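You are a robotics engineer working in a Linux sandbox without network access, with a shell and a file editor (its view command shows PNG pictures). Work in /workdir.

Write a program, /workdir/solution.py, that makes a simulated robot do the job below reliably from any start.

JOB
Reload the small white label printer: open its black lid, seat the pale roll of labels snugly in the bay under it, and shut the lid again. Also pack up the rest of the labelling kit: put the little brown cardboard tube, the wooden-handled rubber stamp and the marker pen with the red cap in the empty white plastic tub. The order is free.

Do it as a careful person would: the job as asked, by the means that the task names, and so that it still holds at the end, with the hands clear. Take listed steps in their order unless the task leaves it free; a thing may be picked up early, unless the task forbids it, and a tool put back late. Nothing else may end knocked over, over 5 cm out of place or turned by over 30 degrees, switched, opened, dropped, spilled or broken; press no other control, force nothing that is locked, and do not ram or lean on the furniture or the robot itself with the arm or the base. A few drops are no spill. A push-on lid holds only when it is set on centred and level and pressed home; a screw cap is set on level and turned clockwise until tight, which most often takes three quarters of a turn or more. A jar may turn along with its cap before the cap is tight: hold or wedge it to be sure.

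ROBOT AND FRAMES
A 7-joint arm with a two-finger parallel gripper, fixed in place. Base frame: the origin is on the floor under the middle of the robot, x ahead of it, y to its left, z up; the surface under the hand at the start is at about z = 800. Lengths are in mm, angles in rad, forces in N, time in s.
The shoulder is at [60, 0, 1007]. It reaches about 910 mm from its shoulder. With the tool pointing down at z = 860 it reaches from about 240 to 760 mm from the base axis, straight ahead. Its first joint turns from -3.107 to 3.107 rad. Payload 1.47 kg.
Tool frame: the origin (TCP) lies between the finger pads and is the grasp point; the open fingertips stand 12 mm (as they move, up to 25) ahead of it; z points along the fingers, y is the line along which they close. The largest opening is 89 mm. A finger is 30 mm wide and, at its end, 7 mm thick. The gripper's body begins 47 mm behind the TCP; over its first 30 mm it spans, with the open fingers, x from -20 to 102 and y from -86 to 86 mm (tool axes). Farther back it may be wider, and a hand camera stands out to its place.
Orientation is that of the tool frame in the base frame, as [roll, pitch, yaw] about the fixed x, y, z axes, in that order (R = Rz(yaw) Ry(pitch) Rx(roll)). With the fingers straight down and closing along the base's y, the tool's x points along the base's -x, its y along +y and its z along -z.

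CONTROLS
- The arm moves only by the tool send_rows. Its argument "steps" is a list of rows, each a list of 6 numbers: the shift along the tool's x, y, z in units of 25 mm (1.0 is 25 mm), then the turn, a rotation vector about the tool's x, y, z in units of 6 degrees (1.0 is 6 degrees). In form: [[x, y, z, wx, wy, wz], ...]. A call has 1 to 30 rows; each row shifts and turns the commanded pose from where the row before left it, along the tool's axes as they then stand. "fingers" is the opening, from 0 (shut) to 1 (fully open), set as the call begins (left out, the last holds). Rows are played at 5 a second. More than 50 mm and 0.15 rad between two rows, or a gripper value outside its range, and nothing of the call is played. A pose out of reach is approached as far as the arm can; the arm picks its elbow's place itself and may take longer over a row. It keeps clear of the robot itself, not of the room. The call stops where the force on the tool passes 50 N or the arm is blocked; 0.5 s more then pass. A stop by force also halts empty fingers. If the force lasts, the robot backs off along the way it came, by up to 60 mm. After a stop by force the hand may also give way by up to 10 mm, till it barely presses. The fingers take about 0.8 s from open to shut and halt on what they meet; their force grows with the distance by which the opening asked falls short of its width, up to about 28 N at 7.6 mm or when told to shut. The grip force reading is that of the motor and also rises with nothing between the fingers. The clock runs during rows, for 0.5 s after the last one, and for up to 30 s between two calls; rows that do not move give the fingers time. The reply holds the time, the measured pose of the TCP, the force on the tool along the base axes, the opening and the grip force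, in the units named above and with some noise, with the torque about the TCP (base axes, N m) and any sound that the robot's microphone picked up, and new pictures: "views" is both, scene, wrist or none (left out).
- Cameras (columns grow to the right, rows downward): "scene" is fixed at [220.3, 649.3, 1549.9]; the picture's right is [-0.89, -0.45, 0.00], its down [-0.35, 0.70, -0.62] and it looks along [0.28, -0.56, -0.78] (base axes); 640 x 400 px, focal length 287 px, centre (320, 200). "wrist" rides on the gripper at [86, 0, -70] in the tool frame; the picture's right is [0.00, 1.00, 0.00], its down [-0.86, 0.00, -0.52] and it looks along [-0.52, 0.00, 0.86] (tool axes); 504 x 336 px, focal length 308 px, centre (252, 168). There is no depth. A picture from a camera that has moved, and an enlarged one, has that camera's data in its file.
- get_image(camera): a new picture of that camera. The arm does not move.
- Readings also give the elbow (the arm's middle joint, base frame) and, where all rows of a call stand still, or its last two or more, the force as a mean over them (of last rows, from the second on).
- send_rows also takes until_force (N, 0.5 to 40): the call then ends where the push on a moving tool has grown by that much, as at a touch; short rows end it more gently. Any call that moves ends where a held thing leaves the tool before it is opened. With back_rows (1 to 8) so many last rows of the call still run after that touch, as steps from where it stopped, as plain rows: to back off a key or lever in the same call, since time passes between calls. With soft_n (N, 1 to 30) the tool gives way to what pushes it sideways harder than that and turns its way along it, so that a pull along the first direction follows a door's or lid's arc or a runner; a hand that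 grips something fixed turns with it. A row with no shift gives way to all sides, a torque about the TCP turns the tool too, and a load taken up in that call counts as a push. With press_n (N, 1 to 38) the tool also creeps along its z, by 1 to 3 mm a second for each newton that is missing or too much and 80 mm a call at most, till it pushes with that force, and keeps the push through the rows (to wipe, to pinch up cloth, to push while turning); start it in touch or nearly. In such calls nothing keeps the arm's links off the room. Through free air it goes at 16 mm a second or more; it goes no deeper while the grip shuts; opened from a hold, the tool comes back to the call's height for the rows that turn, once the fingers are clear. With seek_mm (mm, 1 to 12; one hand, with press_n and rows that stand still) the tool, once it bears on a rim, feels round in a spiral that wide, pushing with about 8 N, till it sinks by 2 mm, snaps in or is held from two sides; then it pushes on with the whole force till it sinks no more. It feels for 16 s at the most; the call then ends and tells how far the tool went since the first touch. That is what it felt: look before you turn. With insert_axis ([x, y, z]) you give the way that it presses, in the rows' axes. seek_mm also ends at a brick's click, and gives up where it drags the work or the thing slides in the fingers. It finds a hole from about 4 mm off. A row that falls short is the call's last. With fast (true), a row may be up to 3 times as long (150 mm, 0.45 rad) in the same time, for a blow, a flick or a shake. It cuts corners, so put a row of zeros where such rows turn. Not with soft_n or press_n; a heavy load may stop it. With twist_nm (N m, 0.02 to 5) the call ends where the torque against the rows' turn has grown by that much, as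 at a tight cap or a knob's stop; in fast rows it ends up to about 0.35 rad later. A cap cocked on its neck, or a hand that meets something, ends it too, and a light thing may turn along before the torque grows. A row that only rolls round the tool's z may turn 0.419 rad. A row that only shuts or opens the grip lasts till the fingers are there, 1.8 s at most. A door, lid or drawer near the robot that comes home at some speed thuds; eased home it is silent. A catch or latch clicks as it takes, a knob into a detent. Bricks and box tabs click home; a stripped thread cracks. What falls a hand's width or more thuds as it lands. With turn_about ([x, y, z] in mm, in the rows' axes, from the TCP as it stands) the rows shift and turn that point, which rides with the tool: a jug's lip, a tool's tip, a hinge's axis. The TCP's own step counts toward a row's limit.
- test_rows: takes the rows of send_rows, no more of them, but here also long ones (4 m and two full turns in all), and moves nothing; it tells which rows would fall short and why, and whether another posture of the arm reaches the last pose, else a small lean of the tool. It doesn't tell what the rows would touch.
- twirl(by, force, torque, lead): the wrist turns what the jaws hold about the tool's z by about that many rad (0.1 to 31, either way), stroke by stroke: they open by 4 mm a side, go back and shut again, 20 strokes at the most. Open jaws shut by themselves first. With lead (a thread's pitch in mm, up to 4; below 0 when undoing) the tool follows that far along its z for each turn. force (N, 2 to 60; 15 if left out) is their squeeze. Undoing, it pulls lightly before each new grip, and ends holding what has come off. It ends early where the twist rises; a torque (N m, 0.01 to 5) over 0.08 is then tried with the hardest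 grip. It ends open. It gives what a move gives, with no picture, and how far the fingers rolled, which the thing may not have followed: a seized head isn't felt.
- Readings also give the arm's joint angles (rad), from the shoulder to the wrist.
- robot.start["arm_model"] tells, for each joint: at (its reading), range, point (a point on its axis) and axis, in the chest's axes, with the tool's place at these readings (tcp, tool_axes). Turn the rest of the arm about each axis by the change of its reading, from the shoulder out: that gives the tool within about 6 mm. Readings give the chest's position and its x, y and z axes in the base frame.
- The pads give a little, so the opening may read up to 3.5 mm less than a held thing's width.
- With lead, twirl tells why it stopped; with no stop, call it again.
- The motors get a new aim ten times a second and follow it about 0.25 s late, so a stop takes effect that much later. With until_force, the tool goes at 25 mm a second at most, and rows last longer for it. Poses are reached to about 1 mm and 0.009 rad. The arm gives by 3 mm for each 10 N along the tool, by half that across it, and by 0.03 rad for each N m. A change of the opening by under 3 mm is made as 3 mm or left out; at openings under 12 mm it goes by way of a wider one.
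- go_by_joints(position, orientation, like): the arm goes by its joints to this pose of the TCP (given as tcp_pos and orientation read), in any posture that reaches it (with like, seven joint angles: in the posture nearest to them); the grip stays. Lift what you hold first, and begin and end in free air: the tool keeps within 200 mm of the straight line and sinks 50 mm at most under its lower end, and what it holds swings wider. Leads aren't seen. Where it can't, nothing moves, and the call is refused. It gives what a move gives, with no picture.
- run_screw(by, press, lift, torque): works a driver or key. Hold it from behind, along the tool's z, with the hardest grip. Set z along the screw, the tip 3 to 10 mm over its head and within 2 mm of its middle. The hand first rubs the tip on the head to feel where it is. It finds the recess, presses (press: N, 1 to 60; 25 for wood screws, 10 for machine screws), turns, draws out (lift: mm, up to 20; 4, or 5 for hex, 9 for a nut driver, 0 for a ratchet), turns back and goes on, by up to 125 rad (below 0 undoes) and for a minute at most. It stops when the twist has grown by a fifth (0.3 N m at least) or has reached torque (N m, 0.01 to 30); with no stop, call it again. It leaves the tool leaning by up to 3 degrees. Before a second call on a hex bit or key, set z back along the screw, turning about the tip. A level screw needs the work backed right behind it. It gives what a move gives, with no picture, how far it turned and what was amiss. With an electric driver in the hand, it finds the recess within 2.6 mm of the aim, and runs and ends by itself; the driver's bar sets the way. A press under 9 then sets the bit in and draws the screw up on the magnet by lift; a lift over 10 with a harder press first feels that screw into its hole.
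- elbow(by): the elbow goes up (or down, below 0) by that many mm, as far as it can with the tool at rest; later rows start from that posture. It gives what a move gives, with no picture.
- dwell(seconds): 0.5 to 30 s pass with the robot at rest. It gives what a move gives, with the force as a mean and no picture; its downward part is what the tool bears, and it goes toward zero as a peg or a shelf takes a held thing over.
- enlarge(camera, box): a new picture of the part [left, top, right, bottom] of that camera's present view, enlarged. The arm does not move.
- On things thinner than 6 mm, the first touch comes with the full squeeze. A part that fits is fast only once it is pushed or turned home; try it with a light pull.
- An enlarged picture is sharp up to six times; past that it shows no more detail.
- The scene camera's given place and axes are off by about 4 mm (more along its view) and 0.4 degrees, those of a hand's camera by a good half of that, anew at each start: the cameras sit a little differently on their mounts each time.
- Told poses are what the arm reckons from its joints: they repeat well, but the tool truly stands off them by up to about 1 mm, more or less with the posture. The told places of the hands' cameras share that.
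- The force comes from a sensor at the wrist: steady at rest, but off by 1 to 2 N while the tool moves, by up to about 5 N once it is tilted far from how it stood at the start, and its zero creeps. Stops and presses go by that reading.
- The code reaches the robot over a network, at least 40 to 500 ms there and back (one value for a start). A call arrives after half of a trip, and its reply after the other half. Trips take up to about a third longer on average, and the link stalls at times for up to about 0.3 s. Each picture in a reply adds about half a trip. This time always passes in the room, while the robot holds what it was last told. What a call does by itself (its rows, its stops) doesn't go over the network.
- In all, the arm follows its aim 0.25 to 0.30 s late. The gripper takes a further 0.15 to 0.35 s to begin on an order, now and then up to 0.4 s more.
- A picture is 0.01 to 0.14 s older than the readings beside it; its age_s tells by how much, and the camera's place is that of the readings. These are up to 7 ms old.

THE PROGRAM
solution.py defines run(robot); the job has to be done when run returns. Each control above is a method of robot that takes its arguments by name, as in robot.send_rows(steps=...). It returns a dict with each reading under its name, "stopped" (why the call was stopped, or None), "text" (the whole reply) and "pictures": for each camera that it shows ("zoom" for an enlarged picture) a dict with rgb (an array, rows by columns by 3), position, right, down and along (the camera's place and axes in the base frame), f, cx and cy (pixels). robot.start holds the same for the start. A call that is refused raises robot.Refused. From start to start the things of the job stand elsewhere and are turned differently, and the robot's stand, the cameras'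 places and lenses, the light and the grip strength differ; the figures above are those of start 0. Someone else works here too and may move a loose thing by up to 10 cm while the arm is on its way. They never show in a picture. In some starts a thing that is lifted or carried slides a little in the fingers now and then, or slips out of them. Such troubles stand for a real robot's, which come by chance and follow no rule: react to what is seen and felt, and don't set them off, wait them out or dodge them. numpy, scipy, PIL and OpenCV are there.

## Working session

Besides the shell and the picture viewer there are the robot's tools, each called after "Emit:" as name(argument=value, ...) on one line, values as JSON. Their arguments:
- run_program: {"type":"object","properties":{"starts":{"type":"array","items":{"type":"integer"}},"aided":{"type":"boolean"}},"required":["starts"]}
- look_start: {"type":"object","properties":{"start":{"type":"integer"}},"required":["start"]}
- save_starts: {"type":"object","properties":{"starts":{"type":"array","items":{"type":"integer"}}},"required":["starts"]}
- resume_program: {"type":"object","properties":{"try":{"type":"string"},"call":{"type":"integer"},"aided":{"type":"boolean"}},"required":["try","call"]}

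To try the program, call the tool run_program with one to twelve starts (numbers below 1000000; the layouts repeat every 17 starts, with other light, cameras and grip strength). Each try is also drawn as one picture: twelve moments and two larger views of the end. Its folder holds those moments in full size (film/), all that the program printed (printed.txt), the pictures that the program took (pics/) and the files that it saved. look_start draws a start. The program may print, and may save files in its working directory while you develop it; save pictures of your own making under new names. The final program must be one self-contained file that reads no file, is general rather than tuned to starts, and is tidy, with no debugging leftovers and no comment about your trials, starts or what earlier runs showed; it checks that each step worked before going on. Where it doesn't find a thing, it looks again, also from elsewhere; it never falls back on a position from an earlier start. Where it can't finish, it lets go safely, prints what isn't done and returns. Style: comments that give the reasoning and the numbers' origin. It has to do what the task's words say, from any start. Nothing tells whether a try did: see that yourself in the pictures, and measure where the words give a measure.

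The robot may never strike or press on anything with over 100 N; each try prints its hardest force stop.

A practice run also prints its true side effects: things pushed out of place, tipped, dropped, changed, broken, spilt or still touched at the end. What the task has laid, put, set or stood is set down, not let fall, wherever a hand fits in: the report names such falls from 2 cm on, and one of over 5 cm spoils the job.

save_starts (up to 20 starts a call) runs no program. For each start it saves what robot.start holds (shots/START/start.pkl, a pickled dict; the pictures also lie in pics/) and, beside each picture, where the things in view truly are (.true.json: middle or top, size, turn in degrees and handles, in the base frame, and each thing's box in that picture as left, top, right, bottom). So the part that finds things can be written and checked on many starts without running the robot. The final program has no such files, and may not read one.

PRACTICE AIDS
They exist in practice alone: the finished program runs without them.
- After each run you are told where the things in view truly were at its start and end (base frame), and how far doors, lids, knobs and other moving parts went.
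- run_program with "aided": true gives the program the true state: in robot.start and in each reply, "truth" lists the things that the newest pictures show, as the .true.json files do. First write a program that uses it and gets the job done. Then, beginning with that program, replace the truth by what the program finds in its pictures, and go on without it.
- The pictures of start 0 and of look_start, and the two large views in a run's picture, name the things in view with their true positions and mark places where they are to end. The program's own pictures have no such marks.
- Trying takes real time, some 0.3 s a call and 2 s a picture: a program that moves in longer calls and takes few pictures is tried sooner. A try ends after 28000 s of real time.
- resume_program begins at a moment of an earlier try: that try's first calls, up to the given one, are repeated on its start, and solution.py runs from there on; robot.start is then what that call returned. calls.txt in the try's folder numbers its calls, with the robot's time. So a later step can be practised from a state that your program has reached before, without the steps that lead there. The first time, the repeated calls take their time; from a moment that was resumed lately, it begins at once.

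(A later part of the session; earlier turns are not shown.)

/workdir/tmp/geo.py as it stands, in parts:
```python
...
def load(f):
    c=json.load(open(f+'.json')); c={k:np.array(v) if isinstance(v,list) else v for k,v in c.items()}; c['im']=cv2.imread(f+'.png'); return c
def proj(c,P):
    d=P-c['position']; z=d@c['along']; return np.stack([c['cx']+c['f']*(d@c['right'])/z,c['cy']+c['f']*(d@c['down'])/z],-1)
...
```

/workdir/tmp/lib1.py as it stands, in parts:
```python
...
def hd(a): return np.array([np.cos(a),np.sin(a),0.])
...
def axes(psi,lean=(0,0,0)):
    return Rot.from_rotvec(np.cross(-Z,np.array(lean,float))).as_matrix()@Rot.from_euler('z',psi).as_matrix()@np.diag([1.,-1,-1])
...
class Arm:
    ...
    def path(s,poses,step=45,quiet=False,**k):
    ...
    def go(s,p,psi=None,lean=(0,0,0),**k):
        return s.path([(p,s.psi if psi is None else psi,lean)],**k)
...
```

View /workdir/tmp/a.png

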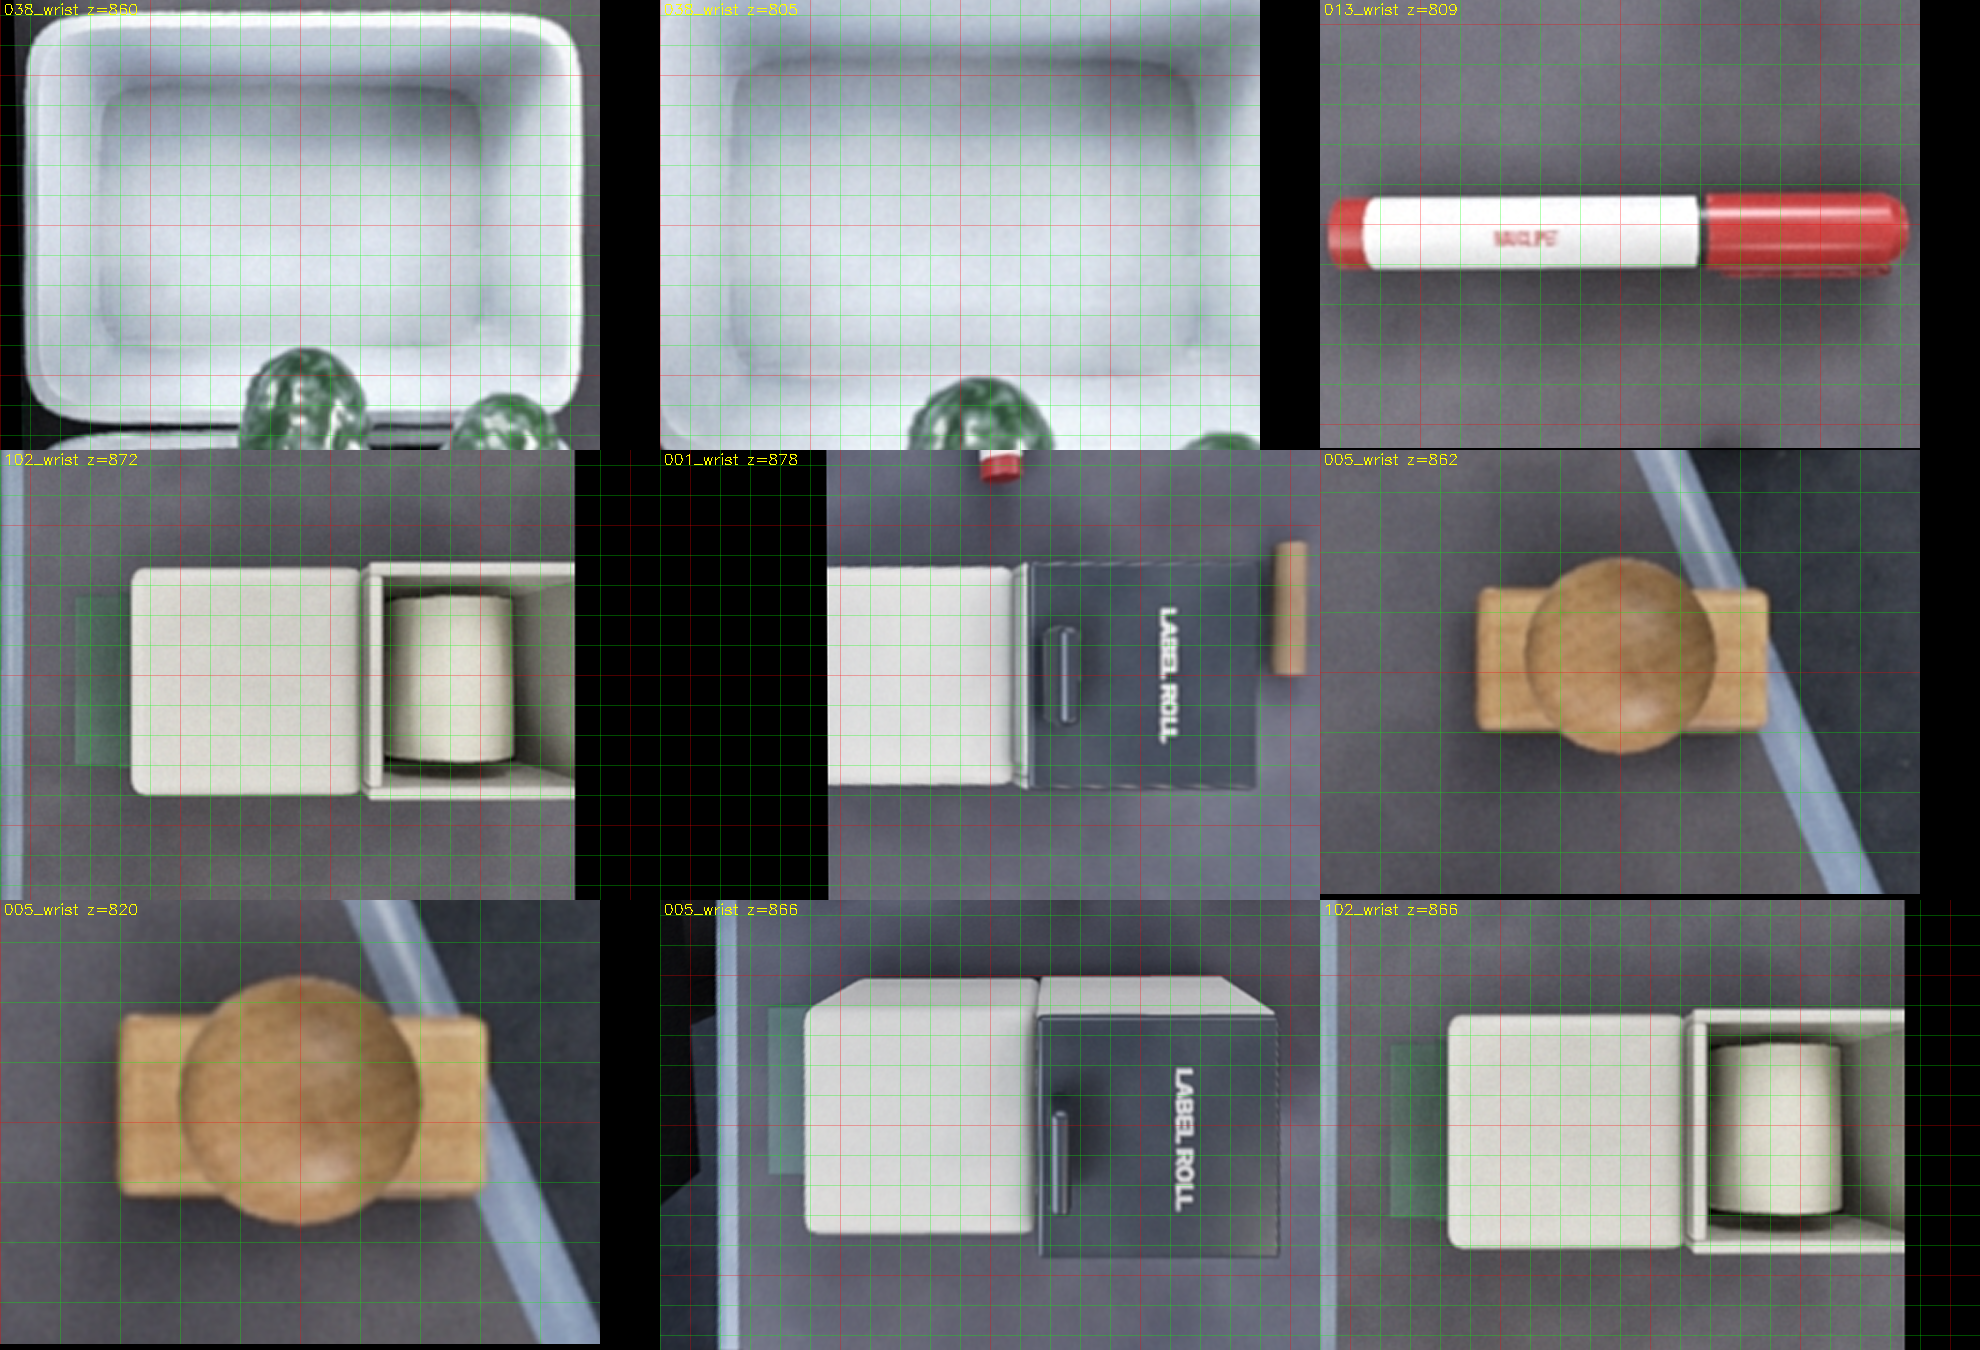

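View /workdir/tmp/b.png

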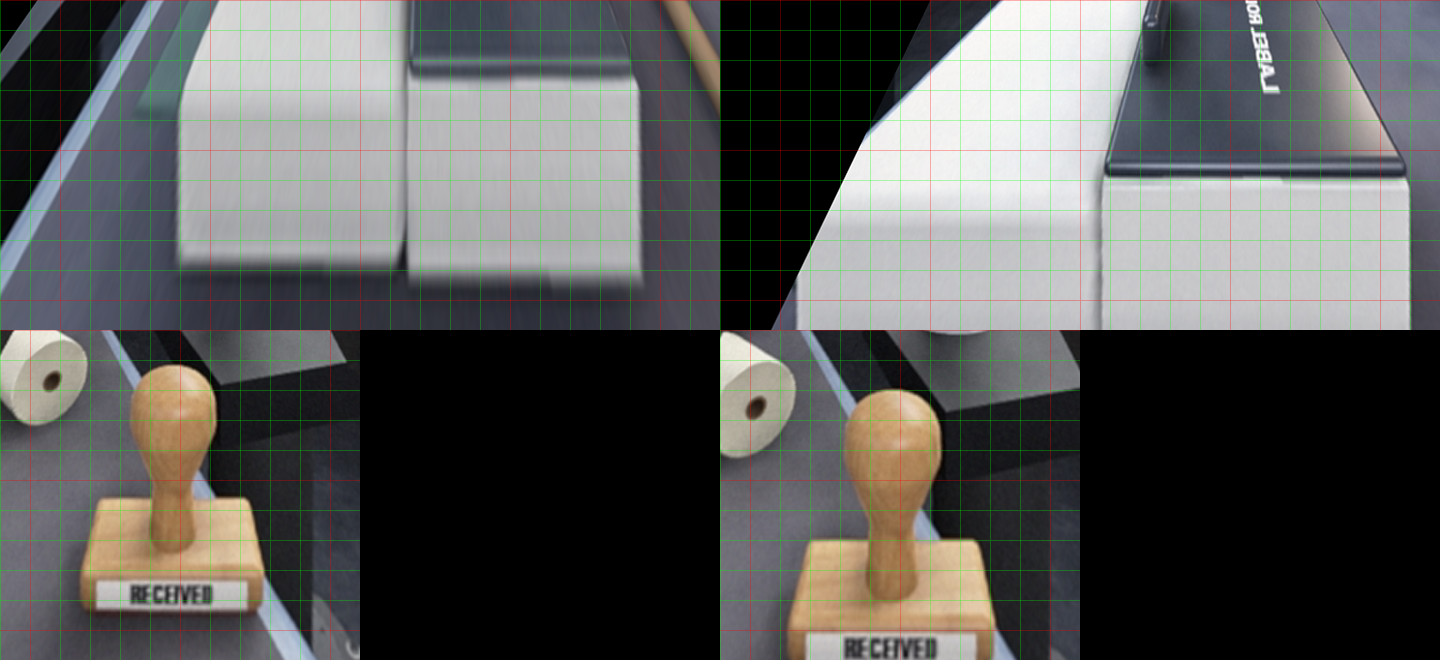

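Emit:
save_starts(starts=[17,18,19,20,21,22,23,24,25,26,27,28,29,30,31,32,33,34,35,36])

```text
shots/17: start.pkl, pics/000_scene.true.json, pics/000_wrist.true.json
shots/18: start.pkl, pics/000_scene.true.json, pics/000_wrist.true.json
shots/19: start.pkl, pics/000_scene.true.json, pics/000_wrist.true.json
shots/20: start.pkl, pics/000_scene.true.json, pics/000_wrist.true.json
shots/21: start.pkl, pics/000_scene.true.json, pics/000_wrist.true.json
shots/22: start.pkl, pics/000_scene.true.json, pics/000_wrist.true.json
shots/23: start.pkl, pics/000_scene.true.json, pics/000_wrist.true.json
shots/24: start.pkl, pics/000_scene.true.json, pics/000_wrist.true.json
shots/25: start.pkl, pics/000_scene.true.json, pics/000_wrist.true.json
shots/26: start.pkl, pics/000_scene.true.json, pics/000_wrist.true.json
shots/27: start.pkl, pics/000_scene.true.json, pics/000_wrist.true.json
shots/28: start.pkl, pics/000_scene.true.json, pics/000_wrist.true.json
shots/29: start.pkl, pics/000_scene.true.json, pics/000_wrist.true.json
shots/30: start.pkl, pics/000_scene.true.json, pics/000_wrist.true.json
shots/31: start.pkl, pics/000_scene.true.json, pics/000_wrist.true.json
shots/32: start.pkl, pics/000_scene.true.json, pics/000_wrist.true.json
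shots/33: start.pkl, pics/000_scene.true.json, pics/000_wrist.true.json
shots/34: start.pkl, pics/000_scene.true.json, pics/000_wrist.true.json
shots/35: start.pkl, pics/000_scene.true.json, pics/000_wrist.true.json
shots/36: start.pkl, pics/000_scene.true.json, pics/000_wrist.true.json
```

Emit:
save_starts(starts=[37,38,39,40,41,42,43,44,45,46,47,48,49,50,51,52,53,54,55,56])

```text
shots/37: start.pkl, pics/000_scene.true.json, pics/000_wrist.true.json
shots/38: start.pkl, pics/000_scene.true.json, pics/000_wrist.true.json
shots/39: start.pkl, pics/000_scene.true.json, pics/000_wrist.true.json
shots/40: start.pkl, pics/000_scene.true.json, pics/000_wrist.true.json
shots/41: start.pkl, pics/000_scene.true.json, pics/000_wrist.true.json
shots/42: start.pkl, pics/000_scene.true.json, pics/000_wrist.true.json
shots/43: start.pkl, pics/000_scene.true.json, pics/000_wrist.true.json
shots/44: start.pkl, pics/000_scene.true.json, pics/000_wrist.true.json
shots/45: start.pkl, pics/000_scene.true.json, pics/000_wrist.true.json
shots/46: start.pkl, pics/000_scene.true.json, pics/000_wrist.true.json
shots/47: start.pkl, pics/000_scene.true.json, pics/000_wrist.true.json
shots/48: start.pkl, pics/000_scene.true.json, pics/000_wrist.true.json
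shots/49: start.pkl, pics/000_scene.true.json, pics/000_wrist.true.json
shots/50: start.pkl, pics/000_scene.true.json, pics/000_wrist.true.json
shots/51: start.pkl, pics/000_scene.true.json, pics/000_wrist.true.json
shots/52: start.pkl, pics/000_scene.true.json, pics/000_wrist.true.json
shots/53: start.pkl, pics/000_scene.true.json, pics/000_wrist.true.json
shots/54: start.pkl, pics/000_scene.true.json, pics/000_wrist.true.json
shots/55: start.pkl, pics/000_scene.true.json, pics/000_wrist.true.json
shots/56: start.pkl, pics/000_scene.true.json, pics/000_wrist.true.json
```

```bash
cd /workdir; cat > tmp/col.py <<'E'
import pickle, json, numpy as np, cv2, sys
sys.path.insert(0,'tmp')
from geo import proj
np.set_printoptions(precision=2,suppress=True,linewidth=200)
rows={}; W=[]
for s in range(57):
    d=pickle.load(open(f'shots/{s}/start.pkl','rb')); c=d['pictures']['wrist']; im=cv2.GaussianBlur(c['rgb'].astype(np.float32),(0,0),0.8)
    t={th['name']:th for cam in('scene','wrist') for th in json.load(open(f'shots/{s}/pics/000_{cam}.true.json'))['things']}
    if s%17 in(0,2): print(s,t['label roll']['centre'],t['marker pen']['centre'],t['label roll lid']['pivot'],d['tcp_pos'],c['f'],c['rgb'].shape)
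    def samp(P):
        uv=proj(c,np.array(P,float).reshape(-1,3)); ok=(uv[:,0]>2)&(uv[:,0]<502)&(uv[:,1]>2)&(uv[:,1]<334)&~((uv[:,1]>210)&(abs(uv[:,0]-252)>110))
        if ok.sum()==0: return None
        return im[uv[ok,1].astype(int),uv[ok,0].astype(int)]
    g=np.array([[x,y,800] for x in range(360,600,8) for y in range(0,450,8)]); m=np.median(samp(g),0)
    def feat(v):
        l=np.log(v/m); return np.stack([l.mean(-1),l[...,0]-l[...,1],l[...,1]-l[...,2]],-1)
    rows.setdefault('mat rgb',[]).append(m); lm=np.log(m); rows.setdefault('mat abs',[]).append([lm.mean(),lm[0]-lm[1],lm[1]-lm[2]])
    f=feat(samp(g)); rows.setdefault('mat p15',[]).append(np.percentile(f,15,0)); rows.setdefault('mat p80',[]).append(np.percentile(f,80,0))
    def add(k,n,loc):
        if n not in t: return
        th=t[n]; y=np.radians(th['yaw']); R=np.array([[np.cos(y),-np.sin(y),0],[np.sin(y),np.cos(y),0],[0,0,1]])
        v=samp(np.array(loc,float)@R.T+[*th['centre'][:2],800])
        if v is not None: rows.setdefault(k,[]).append(feat(np.median(v,0)))
    add('roll','label roll',[[x,0,24] for x in(-10,0,10)]);add('core','spent roll core',[[x,0,6] for x in(-10,0,10)])
    add('knob','rubber stamp',[[0,0,62]]);add('base','rubber stamp',[[25,0,17],[-25,0,17]]);add('barrel','marker pen',[[x,0,9] for x in(-40,-10,0)]);add('cap','marker pen',[[x,0,9] for x in(35,45,55)])
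    add('tub','empty white tub',[[0,0,50]]);add('body','label printer',[[0,-25,62]]);add('lid','label printer',[[0,40,78],[25,40,78],[-25,80,78]]);add('tray','label printer',[[0,-78,16]])
    W.append(cv2.resize(c['rgb'][:,:,::-1],(252,168),interpolation=cv2.INTER_AREA))
for k,v in rows.items():
    v=np.array(v); print(k.ljust(8),len(v),'min',v.min(0),'p10',np.percentile(v,10,0),'med',np.median(v,0),'p90',np.percentile(v,90,0),'max',v.max(0))
cv2.imwrite('tmp/a.png',np.vstack([np.hstack(W[17+i:17+i+8]) for i in range(0,40,8)]))
E
python3 tmp/col.py
```

```text
0 [321.0, 138.0, 824.0] [422.0, 123.0, 809.0] [478.0, -36.0, 875.0] [424.9, 205.7, 1160.1] 308.3 (336, 504, 3)
2 [591.0, 136.0, 824.0] [519.0, 249.0, 809.0] [517.0, -30.0, 875.0] [359.3, 234.3, 1177.7] 308.3 (336, 504, 3)
17 [321.0, 138.0, 824.0] [422.0, 123.0, 809.0] [478.0, -35.0, 875.0] [292.4, 131.8, 1183.6] 308.3 (336, 504, 3)
19 [591.0, 136.0, 824.0] [519.0, 249.0, 809.0] [517.0, -30.0, 875.0] [298.8, 116.1, 1174.9] 308.3 (336, 504, 3)
34 [321.0, 138.0, 824.0] [422.0, 123.0, 809.0] [478.0, -36.0, 875.0] [376.4, -107.3, 1139.0] 308.3 (336, 504, 3)
36 [591.0, 136.0, 824.0] [519.0, 249.0, 809.0] [517.0, -30.0, 875.0] [364.6, -251.1, 1176.8] 308.3 (336, 504, 3)
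51 [321.0, 138.0, 824.0] [422.0, 123.0, 809.0] [478.0, -36.0, 875.0] [383.4, -80.5, 1143.0] 308.3 (336, 504, 3)
53 [591.0, 136.0, 824.0] [519.0, 249.0, 809.0] [517.0, -30.0, 875.0] [350.7, -273.4, 1112.2] 308.3 (336, 504, 3)
mat rgb  57 min [80.24 82.57 96.92] p10 [ 91.21  92.59 103.27] med [104.85 106.15 119.46] p90 [130.34 129.9  147.18] max [190.04 194.65 195.23]
mat abs  57 min [ 4.46 -0.1  -0.18] p10 [ 4.57 -0.05 -0.16] med [ 4.69 -0.01 -0.11] p90 [ 4.9   0.03 -0.05] max [5.26 0.11 0.06]
mat p15  57 min [-0.63 -0.07 -0.11] p10 [-0.3  -0.05 -0.02] med [-0.21 -0.02 -0.02] p90 [-0.14 -0.01 -0.01] max [-0.1  -0.01 -0.01]
mat p80  57 min [ 0.04 -0.   -0.  ] p10 [0.05 0.   0.01] med [0.08 0.01 0.03] p90 [0.46 0.01 0.12] max [0.69 0.02 0.16]
core     41 min [-0.15  0.04  0.16] p10 [0.07 0.15 0.3 ] med [0.22 0.17 0.33] p90 [0.33 0.19 0.35] max [0.62 0.19 0.38]
knob     31 min [0.33 0.12 0.3 ] p10 [0.35 0.14 0.35] med [0.41 0.17 0.39] p90 [0.47 0.22 0.42] max [0.59 0.24 0.44]
base     34 min [0.01 0.09 0.35] p10 [0.2  0.16 0.37] med [0.35 0.21 0.41] p90 [0.44 0.24 0.46] max [0.48 0.27 0.48]
barrel   38 min [ 0.58 -0.07  0.05] p10 [ 0.63 -0.02  0.07] med [0.78 0.   0.11] p90 [0.83 0.02 0.12] max [0.89 0.04 0.15]
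cap      34 min [-0.44  0.44  0.04] p10 [-0.22  0.49  0.07] med [-0.04  0.9   0.08] p90 [0.25 1.06 0.1 ] max [0.43 1.15 0.1 ]
body     39 min [ 0.56 -0.07  0.05] p10 [ 0.65 -0.02  0.09] med [0.74 0.01 0.13] p90 [0.8  0.03 0.15] max [0.86 0.05 0.18]
lid      39 min [-0.44 -0.11 -0.06] p10 [-0.37 -0.1  -0.03] med [-0.24 -0.08 -0.01] p90 [-0.   -0.02  0.05] max [0.3  0.03 0.1 ]
roll     46 min [ 0.55 -0.03  0.05] p10 [ 0.63 -0.02  0.09] med [0.76 0.01 0.14] p90 [0.82 0.03 0.18] max [0.86 0.05 0.19]
tub      28 min [-0.24 -0.12 -0.15] p10 [ 0.43 -0.11 -0.02] med [ 0.56 -0.07  0.03] p90 [ 0.7  -0.03  0.07] max [ 0.78 -0.02  0.14]
tray     33 min [-0.63 -0.42  0.14] p10 [-0.5  -0.38  0.16] med [-0.36 -0.34  0.18] p90 [-0.25 -0.3   0.2 ] max [-0.17 -0.27  0.22]
```

View /workdir/tmp/a.png

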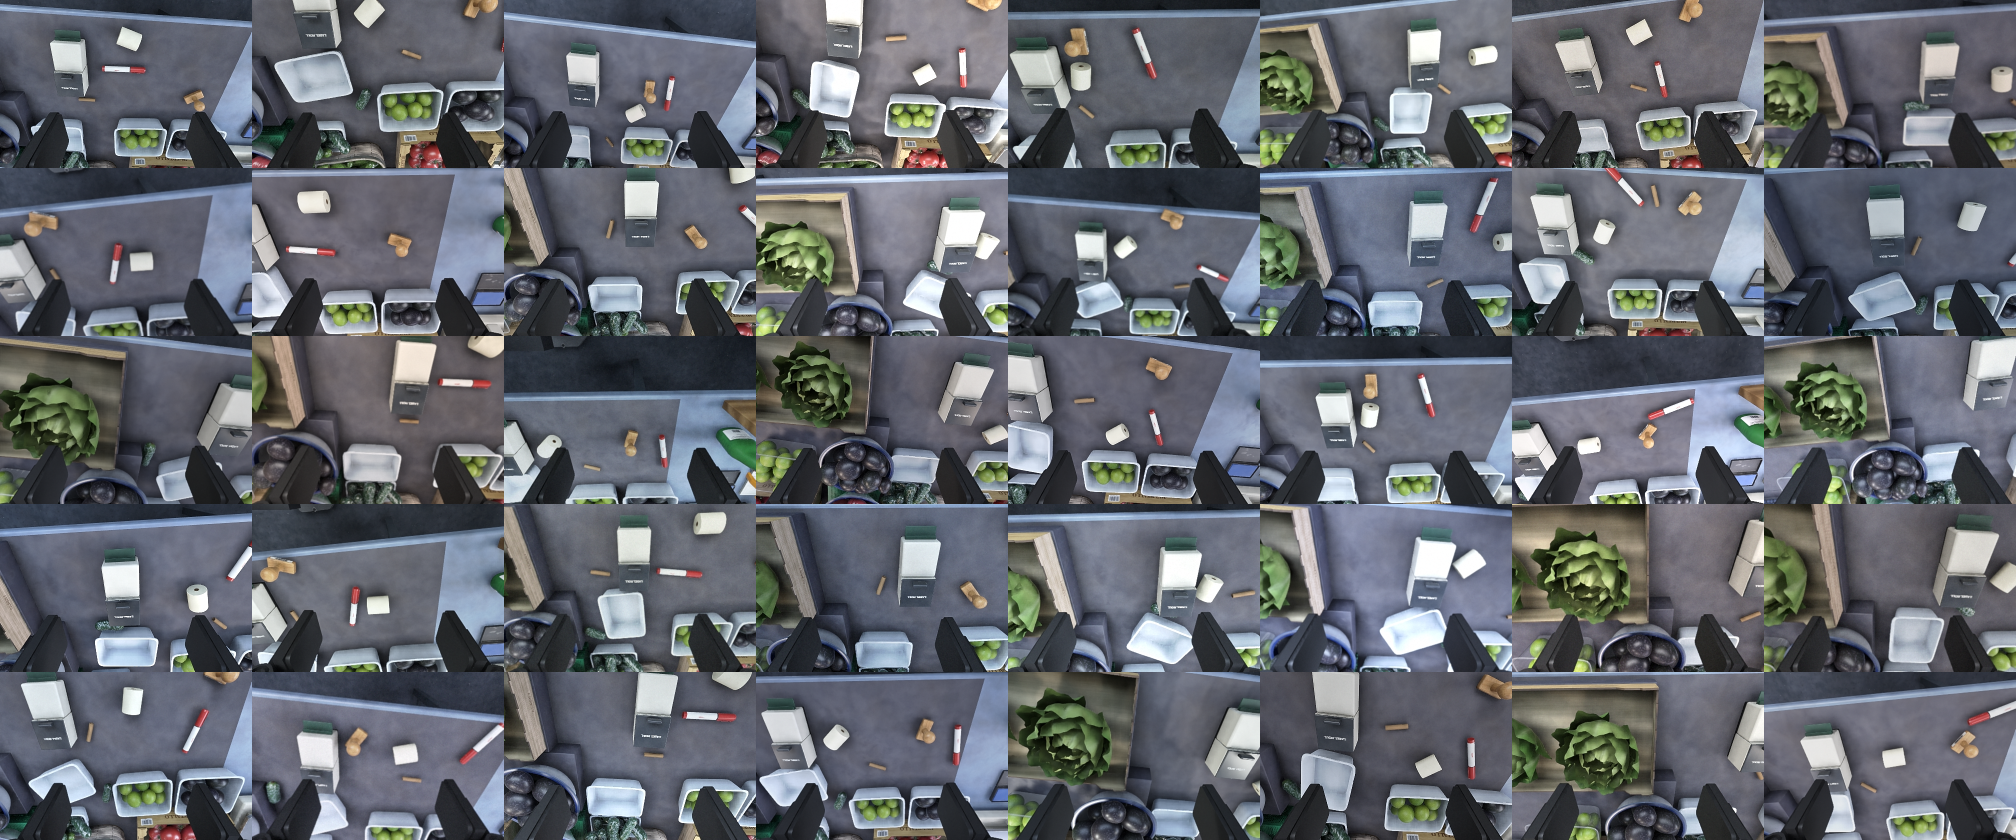

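```bash
cd /workdir; cat tmp/lib1.py > solution.py; cat >> solution.py <<'E'

def run(robot):
    a=Arm(robot)
    out=[]
    for x,y in ((400,400),(400,30),(680,-20),(650,330)):
        ln=hd(0)*0.544; R=axes(0,ln)
        r=a.go(np.array([x,y,1260])-R@[86,0,-70],0,ln,views='wrist')
        out.append(r)
    pickle.dump((out,a.truth),open('survey.pkl','wb'))
    print('ok')
E
```

```text
(no output)
```

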